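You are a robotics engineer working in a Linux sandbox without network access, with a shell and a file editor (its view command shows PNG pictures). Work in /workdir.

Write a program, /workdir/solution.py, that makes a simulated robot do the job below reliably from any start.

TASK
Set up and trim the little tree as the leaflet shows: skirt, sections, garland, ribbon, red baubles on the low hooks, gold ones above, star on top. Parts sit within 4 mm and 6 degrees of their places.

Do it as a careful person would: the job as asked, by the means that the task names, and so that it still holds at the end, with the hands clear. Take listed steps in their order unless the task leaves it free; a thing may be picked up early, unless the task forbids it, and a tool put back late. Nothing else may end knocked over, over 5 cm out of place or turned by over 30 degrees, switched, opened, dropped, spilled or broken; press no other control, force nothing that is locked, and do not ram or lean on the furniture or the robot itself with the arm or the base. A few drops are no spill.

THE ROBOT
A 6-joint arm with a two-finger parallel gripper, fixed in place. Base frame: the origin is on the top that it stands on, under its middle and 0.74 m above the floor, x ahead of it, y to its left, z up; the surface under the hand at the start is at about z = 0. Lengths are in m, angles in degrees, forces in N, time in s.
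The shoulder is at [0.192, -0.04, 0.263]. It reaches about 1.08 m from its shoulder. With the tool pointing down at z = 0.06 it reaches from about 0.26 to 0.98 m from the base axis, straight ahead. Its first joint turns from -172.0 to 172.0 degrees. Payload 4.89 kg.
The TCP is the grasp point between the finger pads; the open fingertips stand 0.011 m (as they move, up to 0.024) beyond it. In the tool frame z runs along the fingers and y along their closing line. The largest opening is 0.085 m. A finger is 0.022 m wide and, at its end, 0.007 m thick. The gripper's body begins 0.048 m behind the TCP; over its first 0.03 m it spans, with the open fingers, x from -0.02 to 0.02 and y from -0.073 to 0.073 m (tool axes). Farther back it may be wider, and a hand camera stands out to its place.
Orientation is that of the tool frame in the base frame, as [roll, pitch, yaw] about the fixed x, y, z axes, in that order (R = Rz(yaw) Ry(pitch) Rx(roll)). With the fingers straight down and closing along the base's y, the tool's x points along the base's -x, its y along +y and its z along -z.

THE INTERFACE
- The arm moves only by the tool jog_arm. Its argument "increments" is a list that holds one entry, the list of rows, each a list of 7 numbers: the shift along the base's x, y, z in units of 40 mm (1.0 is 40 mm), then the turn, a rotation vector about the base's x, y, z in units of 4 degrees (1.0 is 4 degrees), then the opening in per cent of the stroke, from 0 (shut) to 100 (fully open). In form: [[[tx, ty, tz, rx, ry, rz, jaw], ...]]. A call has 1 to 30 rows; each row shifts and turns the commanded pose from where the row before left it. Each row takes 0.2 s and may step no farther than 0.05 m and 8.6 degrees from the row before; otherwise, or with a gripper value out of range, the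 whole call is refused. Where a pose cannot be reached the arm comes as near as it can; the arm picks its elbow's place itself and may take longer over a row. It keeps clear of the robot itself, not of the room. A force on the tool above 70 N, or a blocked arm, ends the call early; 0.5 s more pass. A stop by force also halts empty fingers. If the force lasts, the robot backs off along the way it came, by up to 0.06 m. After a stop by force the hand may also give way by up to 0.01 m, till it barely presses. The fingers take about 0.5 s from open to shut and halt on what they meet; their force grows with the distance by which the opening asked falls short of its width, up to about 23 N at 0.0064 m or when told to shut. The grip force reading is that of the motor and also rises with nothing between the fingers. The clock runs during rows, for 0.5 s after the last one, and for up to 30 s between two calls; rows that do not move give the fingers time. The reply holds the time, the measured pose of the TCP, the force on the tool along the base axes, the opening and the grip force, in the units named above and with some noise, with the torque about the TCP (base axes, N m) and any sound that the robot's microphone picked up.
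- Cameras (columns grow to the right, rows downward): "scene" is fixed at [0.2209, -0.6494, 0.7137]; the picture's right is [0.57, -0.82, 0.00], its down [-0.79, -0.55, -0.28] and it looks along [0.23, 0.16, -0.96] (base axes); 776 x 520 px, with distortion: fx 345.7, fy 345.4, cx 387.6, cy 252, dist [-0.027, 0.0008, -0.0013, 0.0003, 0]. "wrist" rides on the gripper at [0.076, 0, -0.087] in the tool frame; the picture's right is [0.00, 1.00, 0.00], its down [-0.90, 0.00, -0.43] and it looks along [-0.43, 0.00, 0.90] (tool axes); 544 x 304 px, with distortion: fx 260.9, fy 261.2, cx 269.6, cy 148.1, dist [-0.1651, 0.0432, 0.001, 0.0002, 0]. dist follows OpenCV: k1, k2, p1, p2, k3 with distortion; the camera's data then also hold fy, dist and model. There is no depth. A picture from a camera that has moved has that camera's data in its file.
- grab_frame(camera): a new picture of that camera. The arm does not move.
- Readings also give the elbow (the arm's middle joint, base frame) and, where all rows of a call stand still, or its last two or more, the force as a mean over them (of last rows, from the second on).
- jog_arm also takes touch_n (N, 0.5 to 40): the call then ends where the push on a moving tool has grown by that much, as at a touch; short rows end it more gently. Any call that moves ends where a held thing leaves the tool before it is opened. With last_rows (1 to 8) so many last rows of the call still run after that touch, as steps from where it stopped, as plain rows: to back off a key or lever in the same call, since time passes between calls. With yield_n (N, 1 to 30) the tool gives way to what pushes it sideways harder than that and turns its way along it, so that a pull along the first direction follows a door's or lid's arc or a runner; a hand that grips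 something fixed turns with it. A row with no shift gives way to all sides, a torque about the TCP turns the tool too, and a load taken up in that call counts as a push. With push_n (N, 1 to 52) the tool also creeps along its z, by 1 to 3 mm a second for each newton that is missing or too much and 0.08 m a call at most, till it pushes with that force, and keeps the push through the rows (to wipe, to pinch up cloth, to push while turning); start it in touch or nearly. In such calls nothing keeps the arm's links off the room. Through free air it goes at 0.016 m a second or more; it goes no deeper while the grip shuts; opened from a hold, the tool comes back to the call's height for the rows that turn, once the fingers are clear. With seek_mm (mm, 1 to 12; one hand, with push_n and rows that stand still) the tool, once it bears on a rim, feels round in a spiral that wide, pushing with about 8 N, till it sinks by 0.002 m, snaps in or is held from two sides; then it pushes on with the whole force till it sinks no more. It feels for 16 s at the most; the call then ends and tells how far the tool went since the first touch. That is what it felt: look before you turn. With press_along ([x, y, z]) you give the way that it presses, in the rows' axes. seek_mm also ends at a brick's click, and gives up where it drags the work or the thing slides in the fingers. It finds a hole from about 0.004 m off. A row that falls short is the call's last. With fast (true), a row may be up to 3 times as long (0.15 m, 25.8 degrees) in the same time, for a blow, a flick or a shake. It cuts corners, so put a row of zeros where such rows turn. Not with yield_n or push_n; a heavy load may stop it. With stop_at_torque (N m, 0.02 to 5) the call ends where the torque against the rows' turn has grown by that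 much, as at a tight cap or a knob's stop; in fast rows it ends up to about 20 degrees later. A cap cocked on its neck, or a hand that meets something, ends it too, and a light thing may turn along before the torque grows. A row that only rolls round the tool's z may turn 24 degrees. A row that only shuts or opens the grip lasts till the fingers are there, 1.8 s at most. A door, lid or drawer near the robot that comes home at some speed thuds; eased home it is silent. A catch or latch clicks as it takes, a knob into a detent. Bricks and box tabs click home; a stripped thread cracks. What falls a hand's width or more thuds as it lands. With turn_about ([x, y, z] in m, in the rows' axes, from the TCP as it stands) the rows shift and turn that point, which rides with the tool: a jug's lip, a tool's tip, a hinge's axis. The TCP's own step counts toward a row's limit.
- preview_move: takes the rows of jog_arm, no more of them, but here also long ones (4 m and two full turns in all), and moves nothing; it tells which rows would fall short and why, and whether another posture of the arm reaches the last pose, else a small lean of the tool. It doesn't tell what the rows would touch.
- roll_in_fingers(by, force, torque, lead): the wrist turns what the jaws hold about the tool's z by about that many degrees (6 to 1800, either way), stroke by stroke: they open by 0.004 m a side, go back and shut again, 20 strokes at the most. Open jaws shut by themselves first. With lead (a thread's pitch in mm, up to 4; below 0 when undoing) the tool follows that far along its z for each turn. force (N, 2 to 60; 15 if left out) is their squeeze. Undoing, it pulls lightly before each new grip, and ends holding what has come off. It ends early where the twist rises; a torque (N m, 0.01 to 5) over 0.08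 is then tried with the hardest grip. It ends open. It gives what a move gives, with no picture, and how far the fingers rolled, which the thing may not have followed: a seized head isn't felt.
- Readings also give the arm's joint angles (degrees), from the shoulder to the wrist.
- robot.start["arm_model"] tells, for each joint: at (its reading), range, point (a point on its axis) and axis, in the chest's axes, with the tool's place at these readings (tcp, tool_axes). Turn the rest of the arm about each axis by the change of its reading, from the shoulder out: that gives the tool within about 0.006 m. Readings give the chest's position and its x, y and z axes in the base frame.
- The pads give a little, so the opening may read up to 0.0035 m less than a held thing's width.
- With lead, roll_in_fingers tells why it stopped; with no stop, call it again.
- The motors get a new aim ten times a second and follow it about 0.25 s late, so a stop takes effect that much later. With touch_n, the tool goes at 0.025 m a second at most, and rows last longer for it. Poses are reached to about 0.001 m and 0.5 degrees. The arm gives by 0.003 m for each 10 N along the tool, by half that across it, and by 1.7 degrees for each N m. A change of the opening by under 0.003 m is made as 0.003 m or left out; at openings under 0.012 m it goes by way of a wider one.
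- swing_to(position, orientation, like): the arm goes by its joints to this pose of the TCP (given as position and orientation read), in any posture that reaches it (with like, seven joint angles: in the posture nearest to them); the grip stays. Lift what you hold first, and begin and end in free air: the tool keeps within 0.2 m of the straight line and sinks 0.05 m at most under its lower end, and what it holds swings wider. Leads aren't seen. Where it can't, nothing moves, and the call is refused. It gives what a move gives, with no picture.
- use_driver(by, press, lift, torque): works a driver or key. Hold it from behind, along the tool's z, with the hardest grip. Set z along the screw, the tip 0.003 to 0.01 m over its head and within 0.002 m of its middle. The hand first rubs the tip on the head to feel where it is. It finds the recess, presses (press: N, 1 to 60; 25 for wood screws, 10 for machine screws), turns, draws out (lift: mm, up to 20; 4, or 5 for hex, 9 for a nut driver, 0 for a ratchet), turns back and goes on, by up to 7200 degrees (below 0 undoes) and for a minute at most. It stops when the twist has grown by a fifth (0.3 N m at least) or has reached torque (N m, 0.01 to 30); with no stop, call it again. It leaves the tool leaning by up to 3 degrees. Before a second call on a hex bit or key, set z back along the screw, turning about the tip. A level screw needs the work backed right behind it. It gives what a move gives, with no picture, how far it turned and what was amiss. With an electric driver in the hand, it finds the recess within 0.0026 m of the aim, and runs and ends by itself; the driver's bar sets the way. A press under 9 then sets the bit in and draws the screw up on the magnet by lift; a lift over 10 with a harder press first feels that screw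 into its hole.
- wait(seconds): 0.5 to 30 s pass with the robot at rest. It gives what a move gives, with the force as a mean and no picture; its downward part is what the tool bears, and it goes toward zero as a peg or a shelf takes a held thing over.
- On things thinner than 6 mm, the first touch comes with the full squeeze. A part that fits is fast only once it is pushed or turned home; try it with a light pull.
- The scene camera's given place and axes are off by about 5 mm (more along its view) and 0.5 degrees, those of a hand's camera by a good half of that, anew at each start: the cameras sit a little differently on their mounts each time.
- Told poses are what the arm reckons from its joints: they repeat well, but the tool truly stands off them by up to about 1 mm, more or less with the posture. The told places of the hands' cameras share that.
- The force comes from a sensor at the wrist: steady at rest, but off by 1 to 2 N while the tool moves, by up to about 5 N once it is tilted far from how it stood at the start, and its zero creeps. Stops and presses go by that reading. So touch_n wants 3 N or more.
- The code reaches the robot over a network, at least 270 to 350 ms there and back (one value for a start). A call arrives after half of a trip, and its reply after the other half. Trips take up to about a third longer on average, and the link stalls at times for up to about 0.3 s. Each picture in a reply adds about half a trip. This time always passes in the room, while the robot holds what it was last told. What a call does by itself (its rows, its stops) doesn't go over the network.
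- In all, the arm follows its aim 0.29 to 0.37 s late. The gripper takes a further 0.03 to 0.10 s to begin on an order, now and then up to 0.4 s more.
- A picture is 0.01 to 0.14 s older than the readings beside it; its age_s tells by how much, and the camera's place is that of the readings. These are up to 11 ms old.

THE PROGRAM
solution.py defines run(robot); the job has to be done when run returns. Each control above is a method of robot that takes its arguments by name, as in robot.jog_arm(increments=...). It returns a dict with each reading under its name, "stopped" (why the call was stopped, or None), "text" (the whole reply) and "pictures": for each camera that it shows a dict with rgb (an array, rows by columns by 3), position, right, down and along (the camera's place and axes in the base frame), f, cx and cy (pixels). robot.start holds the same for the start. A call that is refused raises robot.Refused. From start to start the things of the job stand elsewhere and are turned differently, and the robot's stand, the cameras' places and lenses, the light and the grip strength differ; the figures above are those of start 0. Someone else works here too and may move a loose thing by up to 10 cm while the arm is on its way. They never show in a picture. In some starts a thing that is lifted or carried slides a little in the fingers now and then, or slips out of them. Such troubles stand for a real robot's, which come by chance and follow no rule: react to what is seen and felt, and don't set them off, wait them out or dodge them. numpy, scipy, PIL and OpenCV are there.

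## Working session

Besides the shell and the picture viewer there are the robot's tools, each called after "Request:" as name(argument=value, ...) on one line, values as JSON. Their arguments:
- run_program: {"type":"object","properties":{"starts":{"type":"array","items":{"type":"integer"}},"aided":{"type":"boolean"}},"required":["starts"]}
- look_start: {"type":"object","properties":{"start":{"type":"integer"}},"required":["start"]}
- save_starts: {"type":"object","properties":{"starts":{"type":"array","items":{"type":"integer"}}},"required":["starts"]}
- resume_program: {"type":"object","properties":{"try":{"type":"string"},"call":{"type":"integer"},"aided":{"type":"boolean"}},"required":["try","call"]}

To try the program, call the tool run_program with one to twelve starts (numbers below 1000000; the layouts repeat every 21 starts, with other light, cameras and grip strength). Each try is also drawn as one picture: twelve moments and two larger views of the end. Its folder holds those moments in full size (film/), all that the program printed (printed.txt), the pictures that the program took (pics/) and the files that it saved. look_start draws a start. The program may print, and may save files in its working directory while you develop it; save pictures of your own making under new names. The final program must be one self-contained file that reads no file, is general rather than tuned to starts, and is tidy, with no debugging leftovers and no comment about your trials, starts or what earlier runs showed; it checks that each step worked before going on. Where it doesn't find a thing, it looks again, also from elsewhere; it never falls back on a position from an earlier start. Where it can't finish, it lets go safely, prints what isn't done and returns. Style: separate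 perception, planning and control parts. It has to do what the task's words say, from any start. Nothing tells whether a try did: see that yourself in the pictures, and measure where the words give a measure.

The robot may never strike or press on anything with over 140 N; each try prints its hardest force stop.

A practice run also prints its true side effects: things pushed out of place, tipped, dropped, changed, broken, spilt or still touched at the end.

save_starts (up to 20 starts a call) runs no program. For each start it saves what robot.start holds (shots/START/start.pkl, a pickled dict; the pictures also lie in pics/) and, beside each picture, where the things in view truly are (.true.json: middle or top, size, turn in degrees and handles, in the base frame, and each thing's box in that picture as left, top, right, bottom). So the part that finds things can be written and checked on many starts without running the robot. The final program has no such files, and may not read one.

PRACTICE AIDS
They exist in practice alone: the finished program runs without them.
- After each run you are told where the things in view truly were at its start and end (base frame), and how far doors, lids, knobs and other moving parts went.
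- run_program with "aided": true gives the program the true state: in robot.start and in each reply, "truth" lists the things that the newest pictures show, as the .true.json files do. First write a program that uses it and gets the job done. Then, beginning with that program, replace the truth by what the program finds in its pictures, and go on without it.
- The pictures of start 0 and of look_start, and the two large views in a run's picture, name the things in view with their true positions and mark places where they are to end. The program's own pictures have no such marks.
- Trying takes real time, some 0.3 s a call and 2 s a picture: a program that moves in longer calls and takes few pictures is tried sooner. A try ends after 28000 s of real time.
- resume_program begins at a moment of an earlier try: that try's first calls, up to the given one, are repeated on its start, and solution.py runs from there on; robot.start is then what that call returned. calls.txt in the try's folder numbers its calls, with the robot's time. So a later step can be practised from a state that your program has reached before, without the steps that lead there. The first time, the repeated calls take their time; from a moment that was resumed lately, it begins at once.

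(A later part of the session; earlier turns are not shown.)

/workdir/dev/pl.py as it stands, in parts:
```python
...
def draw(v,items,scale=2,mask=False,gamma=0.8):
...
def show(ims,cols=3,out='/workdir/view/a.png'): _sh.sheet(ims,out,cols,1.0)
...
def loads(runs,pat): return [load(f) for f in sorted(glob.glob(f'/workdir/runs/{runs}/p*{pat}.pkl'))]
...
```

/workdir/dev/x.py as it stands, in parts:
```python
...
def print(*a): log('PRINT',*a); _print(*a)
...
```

```bash
cd /workdir && cat src/30_plan.py
```

```text
# ======================================================================================
# Planning
# ======================================================================================

FROM_ABOVE = -20.0         # the hand's lean at which the camera looks straight down
APPROACH = 0.045           # how far the hand goes straight before a grip


def solve_arm(p, R):
    """Joint angles and link points for many hand poses; NaN where a pose is out of reach."""
    z = R[:, :, 2]
    wrist = p - TOOL_LENGTH * z
    w = wrist - SHOULDER
    with np.errstate(invalid="ignore"):
        q1 = np.arctan2(w[:, 1], w[:, 0]) - np.arcsin(WRIST_OFFSET / np.hypot(w[:, 0], w[:, 1]))
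        out, side = heading(np.degrees(q1)), heading(np.degrees(q1) + 90)
        q5 = np.arccos(np.sum(z * side, 1))
        slope = np.arctan2(np.sum(z * out, 1), z[:, 2]) % (2 * np.pi) - np.pi / 2
        link = np.sin(slope)[:, None] * out + np.cos(slope)[:, None] * UP
        reach, rise = np.sum((w - WRIST_LINK * link) * out, 1), (w - WRIST_LINK * link)[:, 2]
        q3 = np.arccos((reach ** 2 + rise ** 2 - UPPER_ARM ** 2 - FOREARM ** 2) / (2 * UPPER_ARM * FOREARM))
    q2 = np.arctan2(reach, rise) - np.arctan2(FOREARM * np.sin(q3), UPPER_ARM + FOREARM * np.cos(q3))
    q6 = np.arctan2(np.sum(np.cross(-link, R[:, :, 0]) * z, 1), np.sum(-link * R[:, :, 0], 1))
    angles = np.degrees(np.stack([q1, q2, q3, q2 + q3 - slope + np.pi / 2, q5, q6], 1))
    elbow = SHOULDER + UPPER_ARM * (np.sin(q2)[:, None] * out + np.cos(q2)[:, None] * UP)
    return angles, (wrist, link, side, elbow)


def arm_spheres(wrist, link, side, elbow):
    """Spheres (poses, spheres, 4) round the wrist links, and round the forearm and upper arm."""
    def chain(a, b, r0, r1, n):
        t = np.linspace(0, 1, n)[None, :, None]
        return np.concatenate([a[:, None] * (1 - t) + b[:, None] * t,
                               np.broadcast_to(r0 + (r1 - r0) * t, (len(a), n, 1))], 2)
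    knee = wrist - WRIST_LINK * link
    near = [chain(wrist, knee - 0.02 * link, 0.044, 0.044, 4), chain(knee, knee - 0.15 * side, 0.044, 0.044, 5)]
    far = [chain(knee - 0.127 * side, elbow, 0.042, 0.052, 11),
           chain(elbow + 0.14 * side, SHOULDER + 0.14 * side, 0.074, 0.078, 9)]
    return np.concatenate(near, 1), np.concatenate(far, 1)


def mast_room(p, wrist, link, side, elbow):
    """How much further the arm keeps from the mast on its stand than the robot demands."""
    knee = wrist - WRIST_LINK * link
    end = knee - 0.127 * side
    guards = [(p, 0.16), (elbow + 0.035 * side, 0.111)] + [(knee - along * side, 0.076) for along in (0.0, 0.075, 0.15)]
    guards += [(end + share * (elbow - end), keep) for share, keep in ((1 / 6, 0.105), (1 / 2, 0.076), (5 / 6, 0.091))]
    return np.min([np.linalg.norm(point[:, :2] - MAST, axis=1) - keep for point, keep in guards], 0)


def hand_spheres(gap):
    """Spheres in the tool frame that cover the fingers, the gripper's body and the camera."""
    g, tip = gap / 2, fingertip(gap)
    fingers, body = [], []
    for s in (-1, 1):
        for x in (-1, 1):
            fingers += [(0.0078 * x, s * (g + 0.0035), tip - 0.003 - 0.009 * k, 0.0036) for k in range(4)]
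            fingers += [(0.004 * x, s * (g + 0.008), tip - back, 0.0047) for back in (0.012, 0.022, 0.032)]
            fingers += [(0.011 * x, s * (g + 0.008), tip - 0.046, 0.0085),
                        (0.005 * x, s * (g + 0.024), tip - 0.048, 0.008)]
        joint, driver = np.array([g + 0.024, tip - 0.048]), np.array([0.061, -0.072 - 0.25 * g])
        for t, x, radius in ((0.2, -0.005, 0.009), (0.2, 0.005, 0.009), (0.4, 0, 0.012), (0.7, 0, 0.012), (1.0, 0, 0.012)):
            y, z = joint + t * (driver - joint)
            body.append((x, s * y, z, radius))
        body += [(0, s * 0.018, -0.07, 0.022), (0, s * 0.018, -0.09, 0.025),
                 (-0.042, s * 0.008, -0.094, 0.016), (-0.042, s * 0.008, -0.11, 0.016)]
    body += [(0, 0, -z, 0.04) for z in np.arange(0.13, 0.28, 0.028)]
    body += [(0.082, 0, -0.099, 0.021), (0.055, 0, -0.115, 0.014)]
    return np.array(fingers + body)


def load_spheres(kind, held):
    """Spheres in the tool frame that cover a part in the hand."""
    return placed_spheres(part_spheres(kind), *stacked([held]))[0]


class Obstacles:
    """Distances, up to FAR, from spheres to the table, the robot's stand, the leaflet, the tray and the parts."""
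    FAR = 0.05

    def __init__(self, parts, tray=None, leaflet=None, ground=0.0):
        self.ground = ground
        self.boxes = [PLATE]
        if tray is not None:
            self.boxes.append((tray.raised(TRAY_HALF[2]), TRAY_HALF))
        if leaflet is not None:
            sheet = leaflet @ Frame(np.zeros(3), turn([0, -LEAFLET_LEAN, 0])) @ upright([-0.02, 0, LEAFLET_HEIGHT / 2])
            self.boxes.append((sheet, np.array([0.025, LEAFLET_WIDTH / 2 + 0.015, LEAFLET_HEIGHT / 2 + 0.003])))
        self.parts = [part for part in parts if part.frame is not None]

    def clearance(self, spheres):
        """Least distance for each pose, given spheres as (poses, spheres, 4)."""
        rooms = [np.minimum((spheres[..., 2] - spheres[..., 3]).min(1), self.FAR)]
        rooms += [box_clearance(*box, spheres) for box in self.boxes] + [part_clearance(part, spheres) for part in self.parts]
        return np.minimum.reduce(rooms)


def box_clearance(frame, half, spheres):
    """Least distance from a box for each pose, given spheres as (poses, spheres, 4)."""
    d = np.abs((spheres[..., :3].reshape(-1, 3) - frame.p) @ frame.R) - half
    outside = np.maximum(d, 0)
    distances = np.sqrt(np.einsum("ij,ij->i", outside, outside)) + np.minimum(d.max(1), 0)
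    return (distances.reshape(spheres.shape[:2]) - spheres[..., 3]).min(1)


def part_clearance(part, spheres):
    """Least distance from one part for each pose, given spheres as (poses, spheres, 4)."""
    strokes, extras = np.array(part.shape.outline), np.array(part_extras(part.kind)).reshape(-1, 4)
    size = max(np.hypot(strokes[:, 0:4:2], strokes[:, 1:4:2]).max(), np.linalg.norm(extras[:, :3], axis=1).max(initial=0))
    offsets = spheres[..., :3] - part.frame.p
    near = np.einsum("nki,nki->nk", offsets, offsets) < (size + spheres[..., 3] + Obstacles.FAR) ** 2
    local = offsets[near] @ part.frame.R
    r, z = np.hypot(local[:, 0], local[:, 1]), local[:, 2]
    best = (pair_distances(local, extras[:, :3]) - extras[:, 3]).min(1, initial=1.0)
    for r0, z0, r1, z1, thick in strokes:
        dr, dz = r1 - r0, z1 - z0
        t = np.clip(((r - r0) * dr + (z - z0) * dz) / (dr * dr + dz * dz + 1e-12), 0, 1)
        best = np.minimum(best, np.hypot(r - r0 - t * dr, z - z0 - t * dz) - thick)
    distances = np.full(near.shape, Obstacles.FAR)
    distances[near] = best - spheres[..., 3][near]
    return distances.min(1)


def pair_distances(a, b):
    squares = np.sum(a * a, -1)[..., :, None] + np.sum(b * b, -1)[..., None, :] - 2 * a @ np.swapaxes(b, -1, -2)
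    return np.sqrt(np.maximum(squares, 0))


def placed_spheres(spheres, p, R):
    centres = spheres[:, :3] @ np.swapaxes(R, 1, 2) + p[:, None]
    return np.concatenate([centres, np.broadcast_to(spheres[:, 3:], (len(p), len(spheres), 1))], 2)


def sphere_clearance(a, b):
    return (pair_distances(a[..., :3], b[..., :3]) - a[..., 3:] - b[..., None, :, 3]).min((1, 2))


def body_room(hand, near, far):
    """How much further hand and arm keep from the rest of the robot than it demands."""
    return np.minimum.reduce([sphere_clearance(hand, far) - 0.01, sphere_clearance(hand, COLUMN) - 0.012,
                              sphere_clearance(near, COLUMN) - 0.024, box_clearance(*PLATE, hand) - 0.002,
                              box_clearance(*PLATE, np.concatenate([near, far[:, :4]], 1)) - 0.025])


def clearances(poses, gap, obstacles, load=None):
    """For each hand pose the least distance of robot and load from everything; -1 if out of reach.

    Coming close to the robot's own limits, for which it reckons with open fingers, counts as a small distance.
    """
    p, R = stacked(poses)
    angles, links = solve_arm(p, R)
    slack = np.minimum(0.003 * np.minimum(angles - JOINT_LOW, JOINT_HIGH - angles).min(1), mast_room(p, *links))
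    good, result = slack > 0, np.full(len(poses), -1.0)
    if not good.any():
        return result
    near, far = arm_spheres(*(link[good] for link in links))
    loads = [] if load is None else [load]
    hand, open_hand = (placed_spheres(np.vstack([hand_spheres(g), *loads]), p[good], R[good]) for g in (gap, STROKE))
    slack = np.minimum(slack[good], body_room(open_hand, near, far))
    room = np.minimum.reduce([obstacles.clearance(hand), (hand[..., 2] - hand[..., 3]).min(1) - obstacles.ground,
                              obstacles.clearance(np.concatenate([near, far], 1)) - 0.01, 2 * slack - 0.003])
    result[good] = np.where(slack > -0.004, room, -1)
    return result


def straight(a, b, step=0.01, angle=3.0):
    """Poses along the straight way from a (left out) to b."""
    spin_by = Rotation.from_matrix(b.R @ a.R.T).as_rotvec(degrees=True)
    n = int(np.ceil(max(np.linalg.norm(b.p - a.p) / step, np.linalg.norm(spin_by) / angle, 1)))
    t = np.arange(1, n + 1)[:, None] / n
    return [Frame(p, R @ a.R) for p, R in zip(a.p + t * (b.p - a.p), turn(t * spin_by))]


def polar(pose):
    """A hand pose as radius, azimuth, height, yaw from the azimuth, lean and roll."""
    yaw, lean, roll = hand_angles(pose)
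    wrist = pose.p - TOOL_LENGTH * pose.R[:, 2] - SHOULDER
    forbidden = bearing(wrist) - np.degrees(np.arcsin(min(1, WRIST_OFFSET / np.hypot(*wrist[:2]))))
    azimuth = bearing(pose.p - SHOULDER)
    return np.array([np.hypot(*(pose.p - SHOULDER)[:2]), azimuth, pose.p[2],
                     (yaw - forbidden) % 360 + forbidden - azimuth, lean, roll])


def polar_poses(nodes):
    radius, azimuth, z, yaw, lean, roll = np.array(nodes).T
    points = SHOULDER * [1, 1, 0] + radius[:, None] * heading(azimuth) + z[:, None] * UP
    return [Frame(p, R) for p, R in zip(points, hand_turns(azimuth + yaw, lean, roll))]


def polar_way(nodes):
    steps = []
    for a, b in zip(nodes, nodes[1:]):
        d = np.abs(b - a)
        length = np.linalg.norm([d[0], np.radians(d[1]) * max(a[0], b[0]), d[2]])
        n = int(np.ceil(max(length / 0.012, (d[1] + d[3]) / 6, d[4] / 5, d[5] / 5)))
        steps += [a + (b - a) * k / n for k in range(1, n + 1)]
    return polar_poses(steps or nodes)


def candidate_ways(start, goal):
    """Nodes of ways from start to goal, the shortest first. They rise, swing wide, straighten the hand or sidestep."""
    a, b = polar(start), polar(goal)
    heights = [0.0] + [z for z in np.arange(0.08, 0.56, 0.04) if z > min(a[2], b[2])]
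    rng = np.random.default_rng(0)

    def nodes(first, last, height, radius, straighten):
        way = np.array([a, first, first, first, last, last, last, b])
        way[2:6, 2] = np.maximum(way[2:6, 2], height)
        if radius:
            way[3:5, 0] = radius
        if straighten:
            way[3:5, 4:] = 0.0
        return way

    def sidestep(pose):
        if rng.random() < 0.5:
            return polar(pose.backed(rng.choice([0.0, 0.0, 0.03, 0.06, 0.1])))
        node = polar(pose.shifted(rng.uniform(0.02, 0.09) * heading(rng.uniform(0, 360)) + rng.uniform(0, 0.02) * UP))
        if rng.random() < 0.5:
            node[2:5] += rng.uniform(0, 0.06), rng.uniform(-25, 25), -rng.uniform(0, 0.6) * node[4]
        return node

    def length(way):
        steps = np.diff(way, axis=0)
        metres = [1, np.radians(a[0] + b[0]) / 2, 1]
        return np.linalg.norm(steps[:, :3] * metres, axis=1).sum() + 0.001 * np.abs(steps[:, 4]).sum()

    ways = [nodes(a, b, *style) for style in product(heights, (0, 0.55), (False, True))]
    ways += [nodes(sidestep(start), sidestep(goal), rng.choice(heights), rng.choice([0, 0, 0, 0.35, 0.42, 0.55, 0.7]), k % 3 == 0)
             for k in range(400)]
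    return sorted(ways, key=length)


def way_out(pose, room_of):
    """Nodes of a way on which the hand works itself out of a narrow place, step by step upwards and towards more room."""
    nodes, rng = [polar(pose)], np.random.default_rng(0)
    for _ in range(12):
        steps = nodes[-1] + rng.uniform(-1, 1, (150, 6)) * [0.012, 1.5, 0.012, 6, 5, 3]
        nodes.append(steps[np.argmax(room_of(polar_poses(steps)) + 0.1 * steps[:, 2] - 1e-4 * np.abs(steps[:, 4:]).sum(1))])
    return nodes


def all_candidates(start, goal, room_of):
    """Nodes of the plain ways, and then of those that begin and end by working out of narrow places."""
    yield from candidate_ways(start, goal)
    first, last = way_out(start, room_of), way_out(goal, room_of)[::-1]
    for nodes in candidate_ways(*polar_poses([first[-1], last[0]])):
        yield np.vstack([first, nodes, last])


def clear_ways(start, goal, gap, obstacles, load=None):
    """Clear ways for the hand that go over or round things where they must: the roomy ones first, by length."""
    room_of = partial(clearances, gap=gap, obstacles=obstacles, load=load)
    ends = room_of([start, goal])
    if ends[1] <= -1:
        return

    def lack(way):
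        """The share of the wanted room that the way lacks. Close to its ends it may be as near to things as they are."""
        points = np.array([pose.p for pose in way])
        needed, wanted = (np.minimum(*[max(room, -0.01) - 0.002 + gain * np.linalg.norm(points - end.p, axis=1)
                                       for room, end in zip(ends, (start, goal))]).clip(max=most)
                          for gain, most in ((0.12, 0.0), (0.25, 0.025)))
        room = room_of(way)
        return np.inf if np.any(room < needed) else np.max((wanted - room) / np.maximum(wanted, 0.004))

    narrow, least = [], np.inf
    for nodes in all_candidates(start, goal, room_of):
        way = polar_way(nodes)[:-1] + [goal]
        angles, _ = solve_arm(*stacked([start] + way))
        if not np.all(np.abs(np.diff(angles, axis=0)) < 25) or lack(way[::4]) >= least:
            continue
        short = lack(way)
        if short <= 0:
            yield way
        elif short < least:
            narrow, least = [way] + narrow, short
    yield from narrow


def withdrawing_ways(pose, gap, obstacles, load):
    """Short ways out of a narrow place, the best first: up or back, or else to a side."""
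    outwards = [pose.raised(0.04), pose.backed(0.04), pose.backed(0.03).raised(0.02)]
    ways = [straight(pose, end, 0.005) for end in outwards + [pose.shifted(0.03 * direction) for direction in all_round(30)[:16]]]
    merits = [np.minimum(clearances(way, gap, obstacles, load), 0.01).mean() + 0.004 * (k < len(outwards))
              for k, way in enumerate(ways)]
    return [ways[k] for k in np.argsort(merits)[::-1]]


def viewing_poses(target, distance, yaw, lean, obstacles, loose_yaw=None):
    """Clear hand poses from which the camera sees the target above the fingers, the best first.

    They look as nearly as they can like a hand at yaw and lean. With loose_yaw only the line of sight
    counts, and the hand rather stays near that yaw.
    """
    sight = CAMERA_AT + distance * turn([0, 6, 0]) @ CAMERA_LOOKS
    poses = [hand_pose(target, yaw + a, b) for a in np.arange(-180, 180, 15) for b in lean % 10 + np.arange(-60, 51, 10)]
    poses = [pose.shifted(-pose.R @ sight) for pose in poses]
    line_of_sight, wanted = unit(sight - CAMERA_AT), hand_pose(target, yaw, lean)

    def cost(pose):
        askew = np.degrees(np.linalg.norm((pose.R - wanted.R) @ line_of_sight))
        return askew + (0.5 * abs(wrap(pose.yaw - yaw)) if loose_yaw is None else 0.04 * abs(wrap(pose.yaw - loose_yaw)))

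    rooms = np.minimum(clearances(poses, 0.0, obstacles), clearances(poses, STROKE, obstacles))
    return sorted((pose for pose, room in zip(poses, rooms) if room > 0.022), key=cost)


def slanting_poses(target, distance, yaw, obstacles, blinds):
    """Clear hand poses that look down aslant at a target, the best first: near this yaw, and with no blinds in the way."""
    poses = [pose for further in (0.0, 0.05) for pose in viewing_poses(target, distance + further, yaw, FROM_ABOVE, obstacles)]
    if not poses:
        return []
    lines = np.array([pose(CAMERA_AT) - target for pose in poses])
    rays = target + unit(lines)[:, None] * np.arange(0.03, 0.2, 0.01)[:, None]
    hidden = blinds.clearance(np.concatenate([rays, np.zeros_like(rays[..., :1])], -1)) < 0.012
    costs = 100 * hidden + np.abs(np.degrees(np.arccos(unit(lines)[:, 2])) - 40) + 600 * np.linalg.norm(lines, axis=1)
    costs += [0.05 * abs(wrap(pose.yaw - yaw)) + 0.3 * abs(hand_angles(pose)[1]) for pose in poses]
    return [poses[k] for k in np.argsort(costs)]


def checking_views(part, axis):
    """Target, distance, yaw and lean of the views in which a part on the tree can be checked."""
    if part.kind in BAUBLES:
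        outward = bearing(part.frame.p - axis)
        return [(part.frame(0.05 * UP), 0.22, outward, 30)] + [(part.middle, 0.2, outward + side, 25) for side in (25, -25)]
    if part.kind == "star":
        return [(part.middle, 0.18, part.frame.yaw + side, lean) for side, lean in ((0, 10), (180, 10), (90, 30), (270, 30))]
    if part.kind == "small":
        return [(part.frame(0.03 * UP), 0.3, yaw, 30) for yaw in (180, 90, 0, -90)]
    return [(part.frame.p, 0.2 + 1.1 * part.shape.radius, 90 * k, FROM_ABOVE + 12 * k) for k in range(4)]


def effort(a, b):
    """Roughly how far the hand has to go between two poses, in metres."""
    d = polar(b) - polar(a)
    return float(np.linalg.norm(b.p - a.p) + 0.002 * (abs(d[1] + d[3]) + abs(d[4]) + abs(d[5])))
```

```bash
cd /workdir && cat src/40_arm.py; sed -n 1,30p src/50_worker.py; grep -n "skirt" src/22_outlines.py; ls runs/071_start3030 | head -40; cat dev/pl.py
```

```text
# ======================================================================================
# Control
# ======================================================================================

class Failure(Exception):
    """A step did not work as planned."""


class Arm:
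    """Turns ways and grips into the robot's calls and keeps its newest readings."""

    def __init__(self, robot):
        self.robot = robot
        self.reading = robot.start
        self.opening = min(self.gap, STROKE)
        self.aim = self.pose

    @property
    def pose(self):
        R = Rotation.from_euler("xyz", self.reading["orientation"], degrees=True).as_matrix()
        return Frame(np.array(self.reading["position"], float), R)

    @property
    def gap(self):
        return float(self.reading["finger_gap"])

    def holds(self, width):
        """Whether the fingers have stopped on a thing of this width."""
        return abs(self.gap - width) < 0.003 and self.gap > EMPTY_GAP

    def rows(self, poses):
        rows = []
        for last, pose in zip([self.aim] + poses, poses):
            spin_by = Rotation.from_matrix(pose.R @ last.R.T).as_rotvec(degrees=True)
            rows.append([float(v) for v in (*((pose.p - last.p) / 0.04), *(spin_by / 4), 100 * self.opening / STROKE)])
        return rows

    def can_follow(self, way, then=()):
        """Whether the robot itself finds a way, and the poses that follow it, to be in its reach."""
        poses = [way[k] for k in np.unique(np.linspace(0, len(way) - 1, 30 - len(then)).round().astype(int))]
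        try:
            return "fall short" not in self.robot.preview_move(increments=[self.rows(poses + list(then))])["text"]
        except self.robot.Refused:
            return False

    def jog(self, poses, **options):
        """One row for each pose. Tells whether all rows ran."""
        rows = self.rows(poses)
        for first in range(0, len(rows), 30):
            self.reading = self.robot.jog_arm(increments=[rows[first:first + 30]], **options)
            if self.reading["stopped"]:
                self.aim = self.pose
                return False
        self.aim = poses[-1]
        return True

    def follow(self, way, step):
        """Runs along a way in rows of this length (one for all of it, or one for each leg), starting and stopping smoothly."""
        poses, angle = [self.aim] + list(way), np.clip(300 * step, 3.0, 7.5)
        turns = Rotation.from_matrix([f.R for f in poses])
        points = np.array([f.p for f in poses])
        cost = np.maximum(np.linalg.norm(np.diff(points, axis=0), axis=1) / step,
                          np.degrees((turns[1:] * turns[:-1].inv()).magnitude()) / angle) + 1e-6
        marks = np.concatenate([[0], np.cumsum(cost)])
        n = int(np.ceil(marks[-1] + 2))
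        pace = np.minimum(np.minimum(np.arange(1, n + 1), np.arange(n, 0, -1)) / 3, 1)
        at = np.minimum(np.cumsum(pace) / pace.sum(), 1) * marks[-1]
        rows = [Frame(np.array([np.interp(s, marks, points[:, k]) for k in range(3)]), R)
                for s, R in zip(at, Slerp(marks, turns)(at).as_matrix())]
        return self.jog(rows + rows[-1:])

    def reckon(self):
        """In free air the measured pose is the commanded one: this takes out what has crept in."""
        self.aim = self.pose

    def feel(self, pose, force, step=0.0015):
        """Creeps straight to a pose. Tells whether it met something on the way."""
        way = straight(self.aim, pose, step)
        return not self.jog(way, touch_n=force)

    def grip(self, opening):
        self.opening = float(np.clip(opening, 0, STROKE))
        self.jog([self.aim])

    def rest(self):
        """Lets the arm come to rest."""
        self.reading = self.robot.wait(seconds=0.5)

    def picture(self):
        return self.robot.grab_frame(camera="wrist")["pictures"]["wrist"]


class Worker:
    """Moves the hand among the things of the scene, looks at them, and takes and carries them."""

    def __init__(self, robot):
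        self.arm = Arm(robot)
        self.scene = Scene()
        self.camera = Camera()
        self.ground = 0.0      # nothing is planned below this height
        self.carried = None    # the part in the hand
        self.planned = self.grip = None    # how it was to be gripped, and how it is; then half the retreat will do
        self.origin = None     # where it rested before
        self.dropped = None    # the part that fell last, till it has been found again
        self.spent = set()     # pairs of part and grip that have failed

    # --- Moving ---

    def obstacles(self, *without):
        """What the hand has to keep clear of. An upper part that was dropped may still be about its seat."""
        parts = [part for part in self.scene.parts.values() if part is not self.carried and part not in without]
        if self.dropped in parts and self.dropped.kind in UPPER_PARTS:
            parts.append(replace(self.dropped, frame=self.scene.seat_of(self.dropped)))
        return Obstacles(parts, self.scene.tray, self.scene.leaflet, self.ground)

    @property
    def load(self):
        return self.carried and load_spheres(self.carried.kind, self.grip.held)

    def check_hold(self):
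        """Raises a failure if the carried part has left the fingers."""
59:    if kind == "skirt":
calls.txt
film
film.png
log.txt
p001_stand_survey_overview.pkl
p002_stand_survey_overview.pkl
p003_stand_survey_overview.pkl
p004_stand_fit_survey.pkl
p005_stand_fit_survey.pkl
p006_stand_fit_survey.pkl
p007_stand_fit_survey.pkl
p008_stand_fit_survey.pkl
p009_stand_fit_survey.pkl
p010_skirt_locate_sight.pkl
p011_skirt_locate_sight.pkl
p012_skirt_locate_sight.pkl
p013_skirt_locate_sight.pkl
p014_skirt_locate_sight.pkl
p015_skirt_seek_searches.pkl
p016_skirt_seek_searches.pkl
p017_skirt_seek_sight.pkl
p018_skirt_seek_sight.pkl
p019_skirt_seek_sight.pkl
p020_skirt_seek_sight.pkl
p021_skirt_seek_sight.pkl
p022_skirt_searches_overview.pkl
p023_skirt_searches_overview.pkl
p024_skirt_searches_overview.pkl
p025_skirt_searches_overview.pkl
p026_skirt_searches_overview.pkl
p027_skirt_searches_overview.pkl
p028_skirt_seek_sight.pkl
p029_skirt_seek_sight.pkl
p030_skirt_seek_sight.pkl
p031_skirt_seek_sight.pkl
p032_skirt_seek_sight.pkl
p033_skirt_searches_overview.pkl
p034_skirt_searches_overview.pkl
p035_skirt_searches_overview.pkl
p036_skirt_build_check_tree.pkl
exec(open('/workdir/dev/lib.py').read())
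import sys,time
sys.path.insert(0,'/workdir/dev')
import sheet as _sh
RUNS=['011_start1','013_start0','013_start4','013_start13','013_start14']
def files(run,pat): return sorted(glob.glob(f'/workdir/runs/{run}/p*{pat}*.pkl'))
def mkview(f,cam):
    d=pickle.load(open(f,'rb'))
    hand=Frame(np.array(d['tcp']),Rotation.from_euler('xyz',d['ori'],degrees=True).as_matrix())
    v=View(d,hand,d['gap'],cam); v.name=f.split('/')[-1][:-4]; v.gap=d['gap']
    v.parts={n:Part(n,k,None if p is None else Frame(p,R),fitted=ft) for n,(k,p,R,ft) in d.get('parts',{}).items()}
    v.held=None if d.get('held') is None else Frame(*d['held'])
    v.truth=d.get('truth') or []
    return v
def draw(v,items,scale=2,mask=False,gamma=0.8):
    im=(255*(v.data['rgb'][:,:,::-1]/255.)**gamma).astype(np.uint8)
    if mask: im[np.isnan(v.cues[0])]=im[np.isnan(v.cues[0])]//2+np.array([100,0,100],np.uint8)
    im=cv2.resize(im,None,fx=scale,fy=scale,interpolation=cv2.INTER_CUBIC)
    for o,f in items:
        g=v.eye.inverse()@f; _,px,_=v.contour(o,g.p,g.R)
        for u in px:
            if np.all(np.abs(u)<2000): cv2.circle(im,tuple(int(round(c*16)) for c in (u+0.5)*scale-0.5),14,(255,255,0),-1,cv2.LINE_AA,4)
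    cv2.putText(im,v.name,(4,14),0,0.5,(255,0,255),1)
    return im
def show(ims,cols=3,out='/workdir/view/a.png'): _sh.sheet(ims,out,cols,1.0)
MOUNTS=pickle.load(open('/workdir/dev/mounts.pkl','rb'))
_cams={}
def camera(run):
    if run not in _cams:
        c=_cams[run]=Camera(nudge(MOUNTS[run][0])); mkview(files(run,'002')[0],c)
    return _cams[run]
def views(run,*pats): return [mkview(f,camera(run)) for p in pats for f in files(run,p)]
def rectify(v,frame,ex,ey,o,xr,yr,res=0.0004,gamma=0.7,grid=0.02,zf=None):
    xs=np.arange(xr[0],xr[1],res); ys=np.arange(yr[1],yr[0],-res)
    X=np.asarray(o)+xs[None,:,None]*np.asarray(ex)+ys[:,None,None]*np.asarray(ey)
    if zf: X[...,2]=zf(np.hypot(X[...,0],X[...,1]))
    uv=v.pixels((v.eye.inverse()@frame)(X)).astype(np.float32)
    im=cv2.remap(v.data['rgb'][:,:,::-1].copy(),uv[...,0],uv[...,1],cv2.INTER_CUBIC)
    im=(255*(im/255.)**gamma).astype(np.uint8); ov=im.copy()
    for x in np.arange(np.ceil(xr[0]/grid)*grid,xr[1],grid):
        c=int(round((x-xr[0])/res)); cv2.line(ov,(c,0),(c,im.shape[0]),(255,255,0),1)
        for i in (im,ov): cv2.putText(i,f'{x*1000:.0f}',(c+2,12),0,0.35,(255,0,0),1)
    for y in np.arange(np.ceil(yr[0]/grid)*grid,yr[1],grid):
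        r=int(round((yr[1]-y)/res)); cv2.line(ov,(0,r),(im.shape[1],r),(255,255,0),1)
        for i in (im,ov): cv2.putText(i,f'{y*1000:.0f}',(2,r-2),0,0.35,(0,0,255),1)
    return cv2.addWeighted(im,0.75,ov,0.25,0)
def load(f):
    d=pickle.load(open(f,'rb')); v=mkview(f,Camera(Frame(*d['mount']),d['white'])); v.carried=d['carried']; v.tray=d['tray'] and Frame(*d['tray']); v.run=f.split('/')[-2]; return v
def loads(runs,pat): return [load(f) for f in sorted(glob.glob(f'/workdir/runs/{runs}/p*{pat}.pkl'))]
ZC={'large':0.0465,'middle':0.0435,'small':0.0495,'garland':0.005,'red':0.028,'gold':0.028,'skirt':0.022,'ribbon':0.009,'star':0.039,'stand':0.047}
def true_of(v,kind,near=None):
    T=[t for t in v.truth if kind in t['name'].split()]
    if near is not None: T.sort(key=lambda t:np.linalg.norm(t['centre']-near))
    if not T: return None,None
    return upright(np.array(T[0]['centre'])-ZC[kind]*UP,T[0]['yaw']),T[0]
def state(run,n):
    d=pickle.load(open(glob.glob(f'/workdir/runs/{run}/p{n:03d}*')[0],'rb'))
    P={n:Part(n,k,Frame(p,R),fitted=f) for n,(k,p,R,f) in d['parts'].items()}
    hand=Frame(np.array(d['tcp']),Rotation.from_euler('xyz',d['ori'],degrees=True).as_matrix())
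    return P,Frame(*d['tray']),hand,d['held'] and Frame(*d['held']),d
def slacks(poses):
    p,R=stacked(poses); a,l=solve_arm(p,R); near,far=arm_spheres(*l); h=placed_spheres(hand_spheres(STROKE),p,R)
    o=dict(joint=0.003*np.minimum(a-JOINT_LOW,JOINT_HIGH-a).min(1),mast=mast_room(p,*l),hf=sphere_clearance(h,far)-0.01,hc=sphere_clearance(h,COLUMN)-0.012,nc=sphere_clearance(near,COLUMN)-0.024,hp=box_clearance(*PLATE,h)-0.002,ap=box_clearance(*PLATE,np.concatenate([near,far[:,:4]],1))-0.025)
    return {k:np.round(1000*v).astype(int).tolist() for k,v in o.items() if v.min()<0.02},np.round(a[[0,3,-1]]).astype(int).tolist()
```

```bash
cd /workdir && sed -n 45,80p src/22_outlines.py; grep -n "def bulk_of" -A28 src/22_outlines.py; cat dev/lib.py | head -20; cat > /tmp/v1.py <<'E'
exec(open('/workdir/dev/pl.py').read())
V=loads('071_start3030','01[0-3]*')
for v in V: print(v.name,[t for t in v.truth if 'skirt' in t['name']])
show([draw(v,[],2) for v in V],2)
E
python3 /tmp/v1.py
```

```text
def tray_sides():
    """The tray's four sides, each with its upper and lower edge."""
    corners = TRAY_HALF * np.array([(1, 1, 1), (-1, 1, 1), (-1, -1, 1), (1, -1, 1), (1, 1, 1)])
    sides = [line(a + level * UP, b + level * UP, int(np.linalg.norm(b - a) / 0.014), GOLD,
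                  inward=-unit((a + b) * [1, 1, 0]) - np.sign(level) * UP, blunt=0.707)
             for a, b in zip(corners, corners[1:]) for level in (-TRAY_HALF[2], TRAY_HALF[2])]
    return reduce(Outline.__add__, sides)


@cache
def outline_of(kind):
    """The outline by which a thing is measured."""
    if kind == "stand":
        return circle(0.0518, 0.005, 60, DARK, (-1, 0))
    if kind == "skirt":
        return (circle(0.064, 0.0115, 60, DARK, (-1, -0.3), blunt=0.2) + circle(0.0852, 0.003, 40, RED, (-1, 0.4), blunt=0.2)
                + circle(0.0115, 0.044, 20, DARK, (-1, 0)))
    if kind == "garland":
        return both_sides(circle(0.064, 0.005, 47, RED, radius=0.0043))
    if kind == "ribbon":
        return (circle(0.0507, 0.0003, 50, GOLD, (-0.37, 0.93), radius=0.0009)
                + circle(0.0441, 0.0174, 50, GOLD, (0.37, -0.93), radius=0.0009))
    if kind == "small":
        tip = np.array([0.0537, 0, 0.0095])
        return around(edge([tip], heading(np.array([55.0, 90, 125])), DARK, 0.0061)
                      + both_sides(line(tip, tip - [0.002, 0, 0], 2, DARK, radius=0.0044)), 13)
    if kind == "small from the side":
        rod = (both_sides(line(0.069 * UP, 0.098 * UP, 10, DARK, radius=0.0047))
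               + circle(0.0047, 0.099, 12, DARK, (-1, -1), blunt=0.707))
        return rod + around(line([0.026, 0, 0.05], [0.055, 0, 0.017], 5, DARK, inward=-heading(0.0), blunt=0.95), 20)
    if kind in SECTIONS:
        return around(hook_outline(KINDS[kind]), 4)
    if kind in BAUBLES:
        return ball_outline(kind) + loop_outline()
    return star_outline()

100:def bulk_of(kind):
101-    """A rougher outline by which a thing is sought."""
102-    if kind in SECTIONS:
103-        return circle({"large": 0.098, "middle": 0.074, "small": 0.047}[kind], 0.012, 37, DARK, (-1, 0))
104-    if kind == "garland":
105-        return circle(0.064, 0.005, 31, RED, radius=0.005, wire=True)
106-    if kind == "ribbon":
107-        return circle(0.048, 0.009, 31, GOLD, radius=0.006, wire=True)
108-    if kind in BAUBLES:
109-        return ball_outline(kind, 16)
110-    return (tray_sides() if kind == "tray" else outline_of(kind))[::2]
import glob
_src=''.join(open(f).read() for f in sorted(glob.glob('/workdir/src/*.py')))
exec(compile(_src,'/workdir/dev/_all.py','exec'))
open('/workdir/dev/_all.py','w').write(_src)
np.set_printoptions(precision=4,suppress=True,linewidth=200)
import json,pickle
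from scipy import optimize
def truth_parts(T):
    P={}; n={'red':0,'gold':0}
    for t in T:
        nm=t['name']
        if 'holder' in nm: continue
        k=[k for k in ('stand','skirt','large','middle','small','garland','ribbon','star','red','gold') if k in nm.split()][0]
        c=np.array(t['centre']); kind=k
        z={'large':0.0465,'middle':0.0435,'small':0.0495,'garland':0.005}.get(k,t['size'][2]/2)
        if k in n: n[k]+=1; k=k+' '+str(n[k])
        P[k]=Part(k,kind,upright(c-z*UP,t['yaw']))
    return P
def layout(i):
    T=json.load(open(f'/workdir/shots/{i}/pics/000_scene.true.json'))['things']
p010_skirt_locate_sight [{'name': 'little tree skirt', 'centre': [0.508, -0.562, 0.022], 'size': [0.17, 0.166, 0.044], 'yaw': -167.0, 'tilt': 180, 'foot_top_z': [0.0, 0.044]}]
p011_skirt_locate_sight [{'name': 'little tree skirt', 'centre': [0.508, -0.562, 0.022], 'size': [0.17, 0.166, 0.044], 'yaw': -167.0, 'tilt': 180, 'foot_top_z': [0.0, 0.044]}]
p012_skirt_locate_sight [{'name': 'little tree skirt', 'centre': [0.508, -0.562, 0.022], 'size': [0.17, 0.166, 0.044], 'yaw': -167.0, 'tilt': 180, 'foot_top_z': [0.0, 0.044]}]
p013_skirt_locate_sight [{'name': 'little tree skirt', 'centre': [0.508, -0.562, 0.022], 'size': [0.17, 0.166, 0.044], 'yaw': -167.0, 'tilt': 180, 'foot_top_z': [0.0, 0.044]}]
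```

View /workdir/view/a.png

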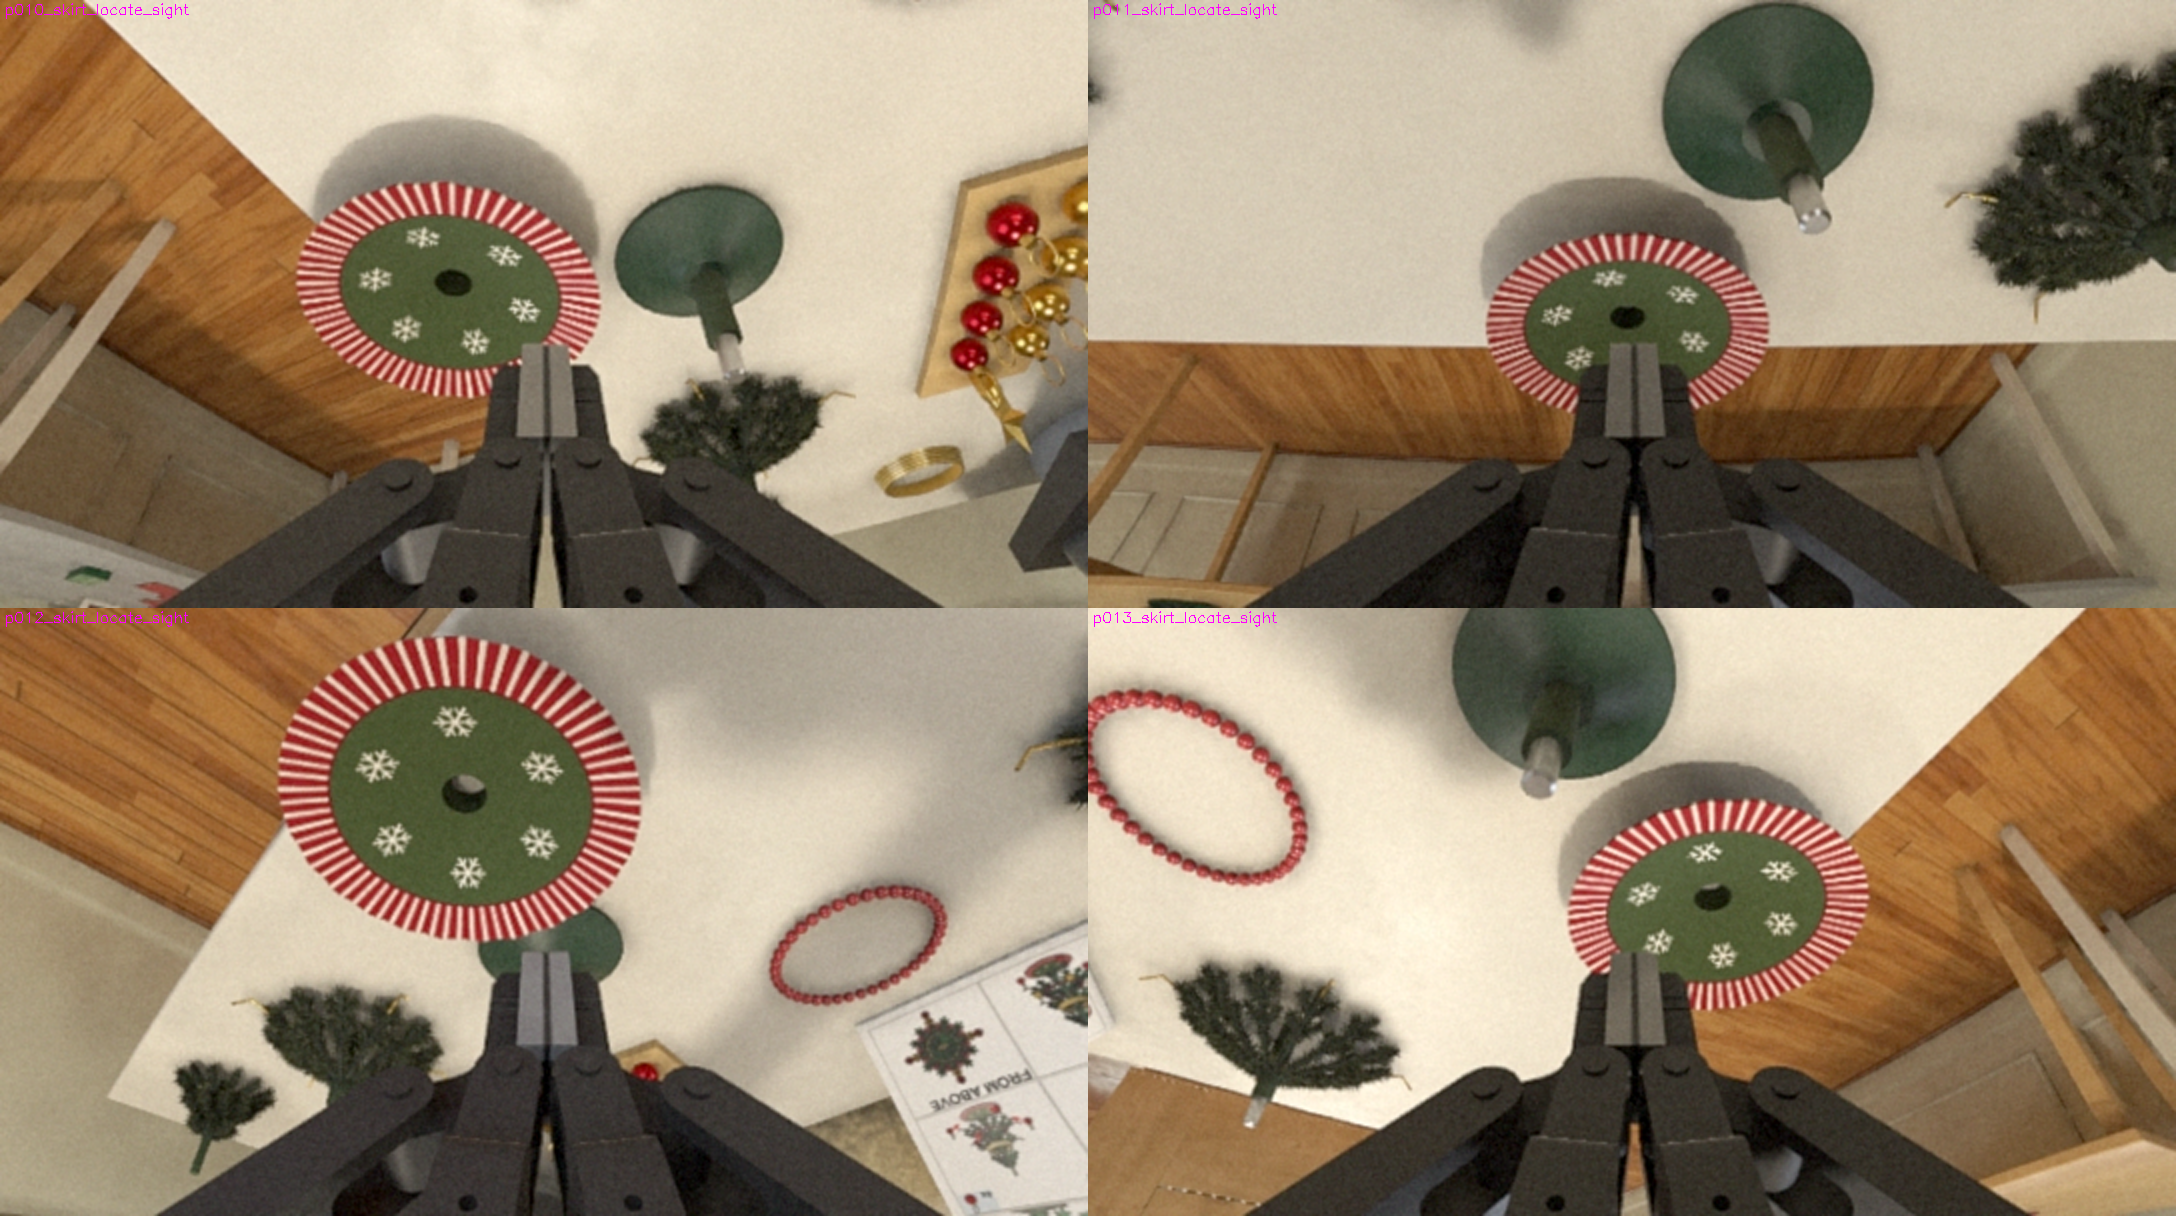

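```bash
cd /workdir && grep -l "NOTE slip" runs/*/log.txt | wc -l; for f in runs/*/log.txt; do grep -H -E "fix (ribbon|skirt|garland|large|middle) .*tilt [0-9]+/(1[0-9][0-9])" $f | head -1; done | cut -c1-170; echo; cat runs/*/printed.txt | grep -E "slipped" | sed 's/[0-9]//' | sort | uniq -c; cat /tmp/drop.py; cat /tmp/nobaub.py
```

```text
64
runs/067_start3014/log.txt:     fix middle OK 0.26/144 [ 0.4131 -0.4103  0.    ] yaw 6.6 tilt 0.0 err -1 -30 4 y-10 tilt 0/140 
runs/067_start3018/log.txt:     fix middle OK 0.27/124 [ 0.3229 -0.38   -0.    ] yaw 60.1 tilt 0.0 err 15 -37 -6 y0 tilt 0/139 
runs/069_start3014/log.txt:     fix middle OK 0.27/123 [ 0.4003 -0.3965  0.    ] yaw 63.4 tilt 0.0 err 16 -46 6 y11 tilt 0/136 
runs/071_start3030/log.txt:     fix skirt !!NO 0.20/294 [ 0.5281 -0.5509  0.0049] yaw -0.1 tilt 5.1 err 20 9 5 y0 tilt 5/180 

      1 Giving up: the skirt slipped out of the fingers.
      1 Trouble the small section slipped out of the fingers
     17 Trouble: the garland slipped out of the fingers.
     26 Trouble: the gold bauble  slipped out of the fingers.
     15 Trouble: the large section slipped out of the fingers.
     12 Trouble: the middle section slipped out of the fingers.
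     31 Trouble: the red bauble  slipped out of the fingers.
     29 Trouble: the ribbon slipped out of the fingers.
     19 Trouble: the skirt slipped out of the fingers.
     12 Trouble: the small section slipped out of the fingers.
     13 Trouble: the star slipped out of the fingers.

_dropped=set(); _btt=Job.bring_to_tree
def _drop(self,part):
    entry=_btt(self,part)
    x=self.tree.p[0]; off=OFFS(x)
    if part.shape.sleeve and part.kind not in _dropped and (off==0 or part.kind in UPPER_PARTS):
        _dropped.add(part.kind); log('NOTE TEST DROP',part.kind,off)
        self.go([self.hand_for(entry[0]).shifted(off*heading(100.0))],0.005)
        at=self.arm.pose
        self.arm.grip(self.grip.release); self.arm.rest()
        self.arm.follow([self.arm.aim.backed(0.07)],0.008); self.arm.grip(0)
        self.scene.let_fall(part,(at@self.grip.held).p); self.carried=None; self.dropped=part
        raise Failure(f'the {part.name} was dropped by the test')
    return entry
Job.bring_to_tree=_drop
def OFFS(x): return 0.012 if abs(x-0.367)<0.004 else 0.03 if abs(x-0.375)<0.004 else 0.055 if abs(x-0.337)<0.004 else 0
def _cap(r,s):
    if s.reading['t']>1900: raise RuntimeError('test time cap')
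_wrap(Arm,'picture',_cap)
_wrap(G,'find_seated',lambda r,v,k,s:log('     seated? %s %.2f/%.0f'%(k,r.share,r.sought),_err(k,r.frame)))

Job.ORDER=tuple(k for k in Job.ORDER if k not in BAUBLES); Job.check_baubles=lambda s:None
```

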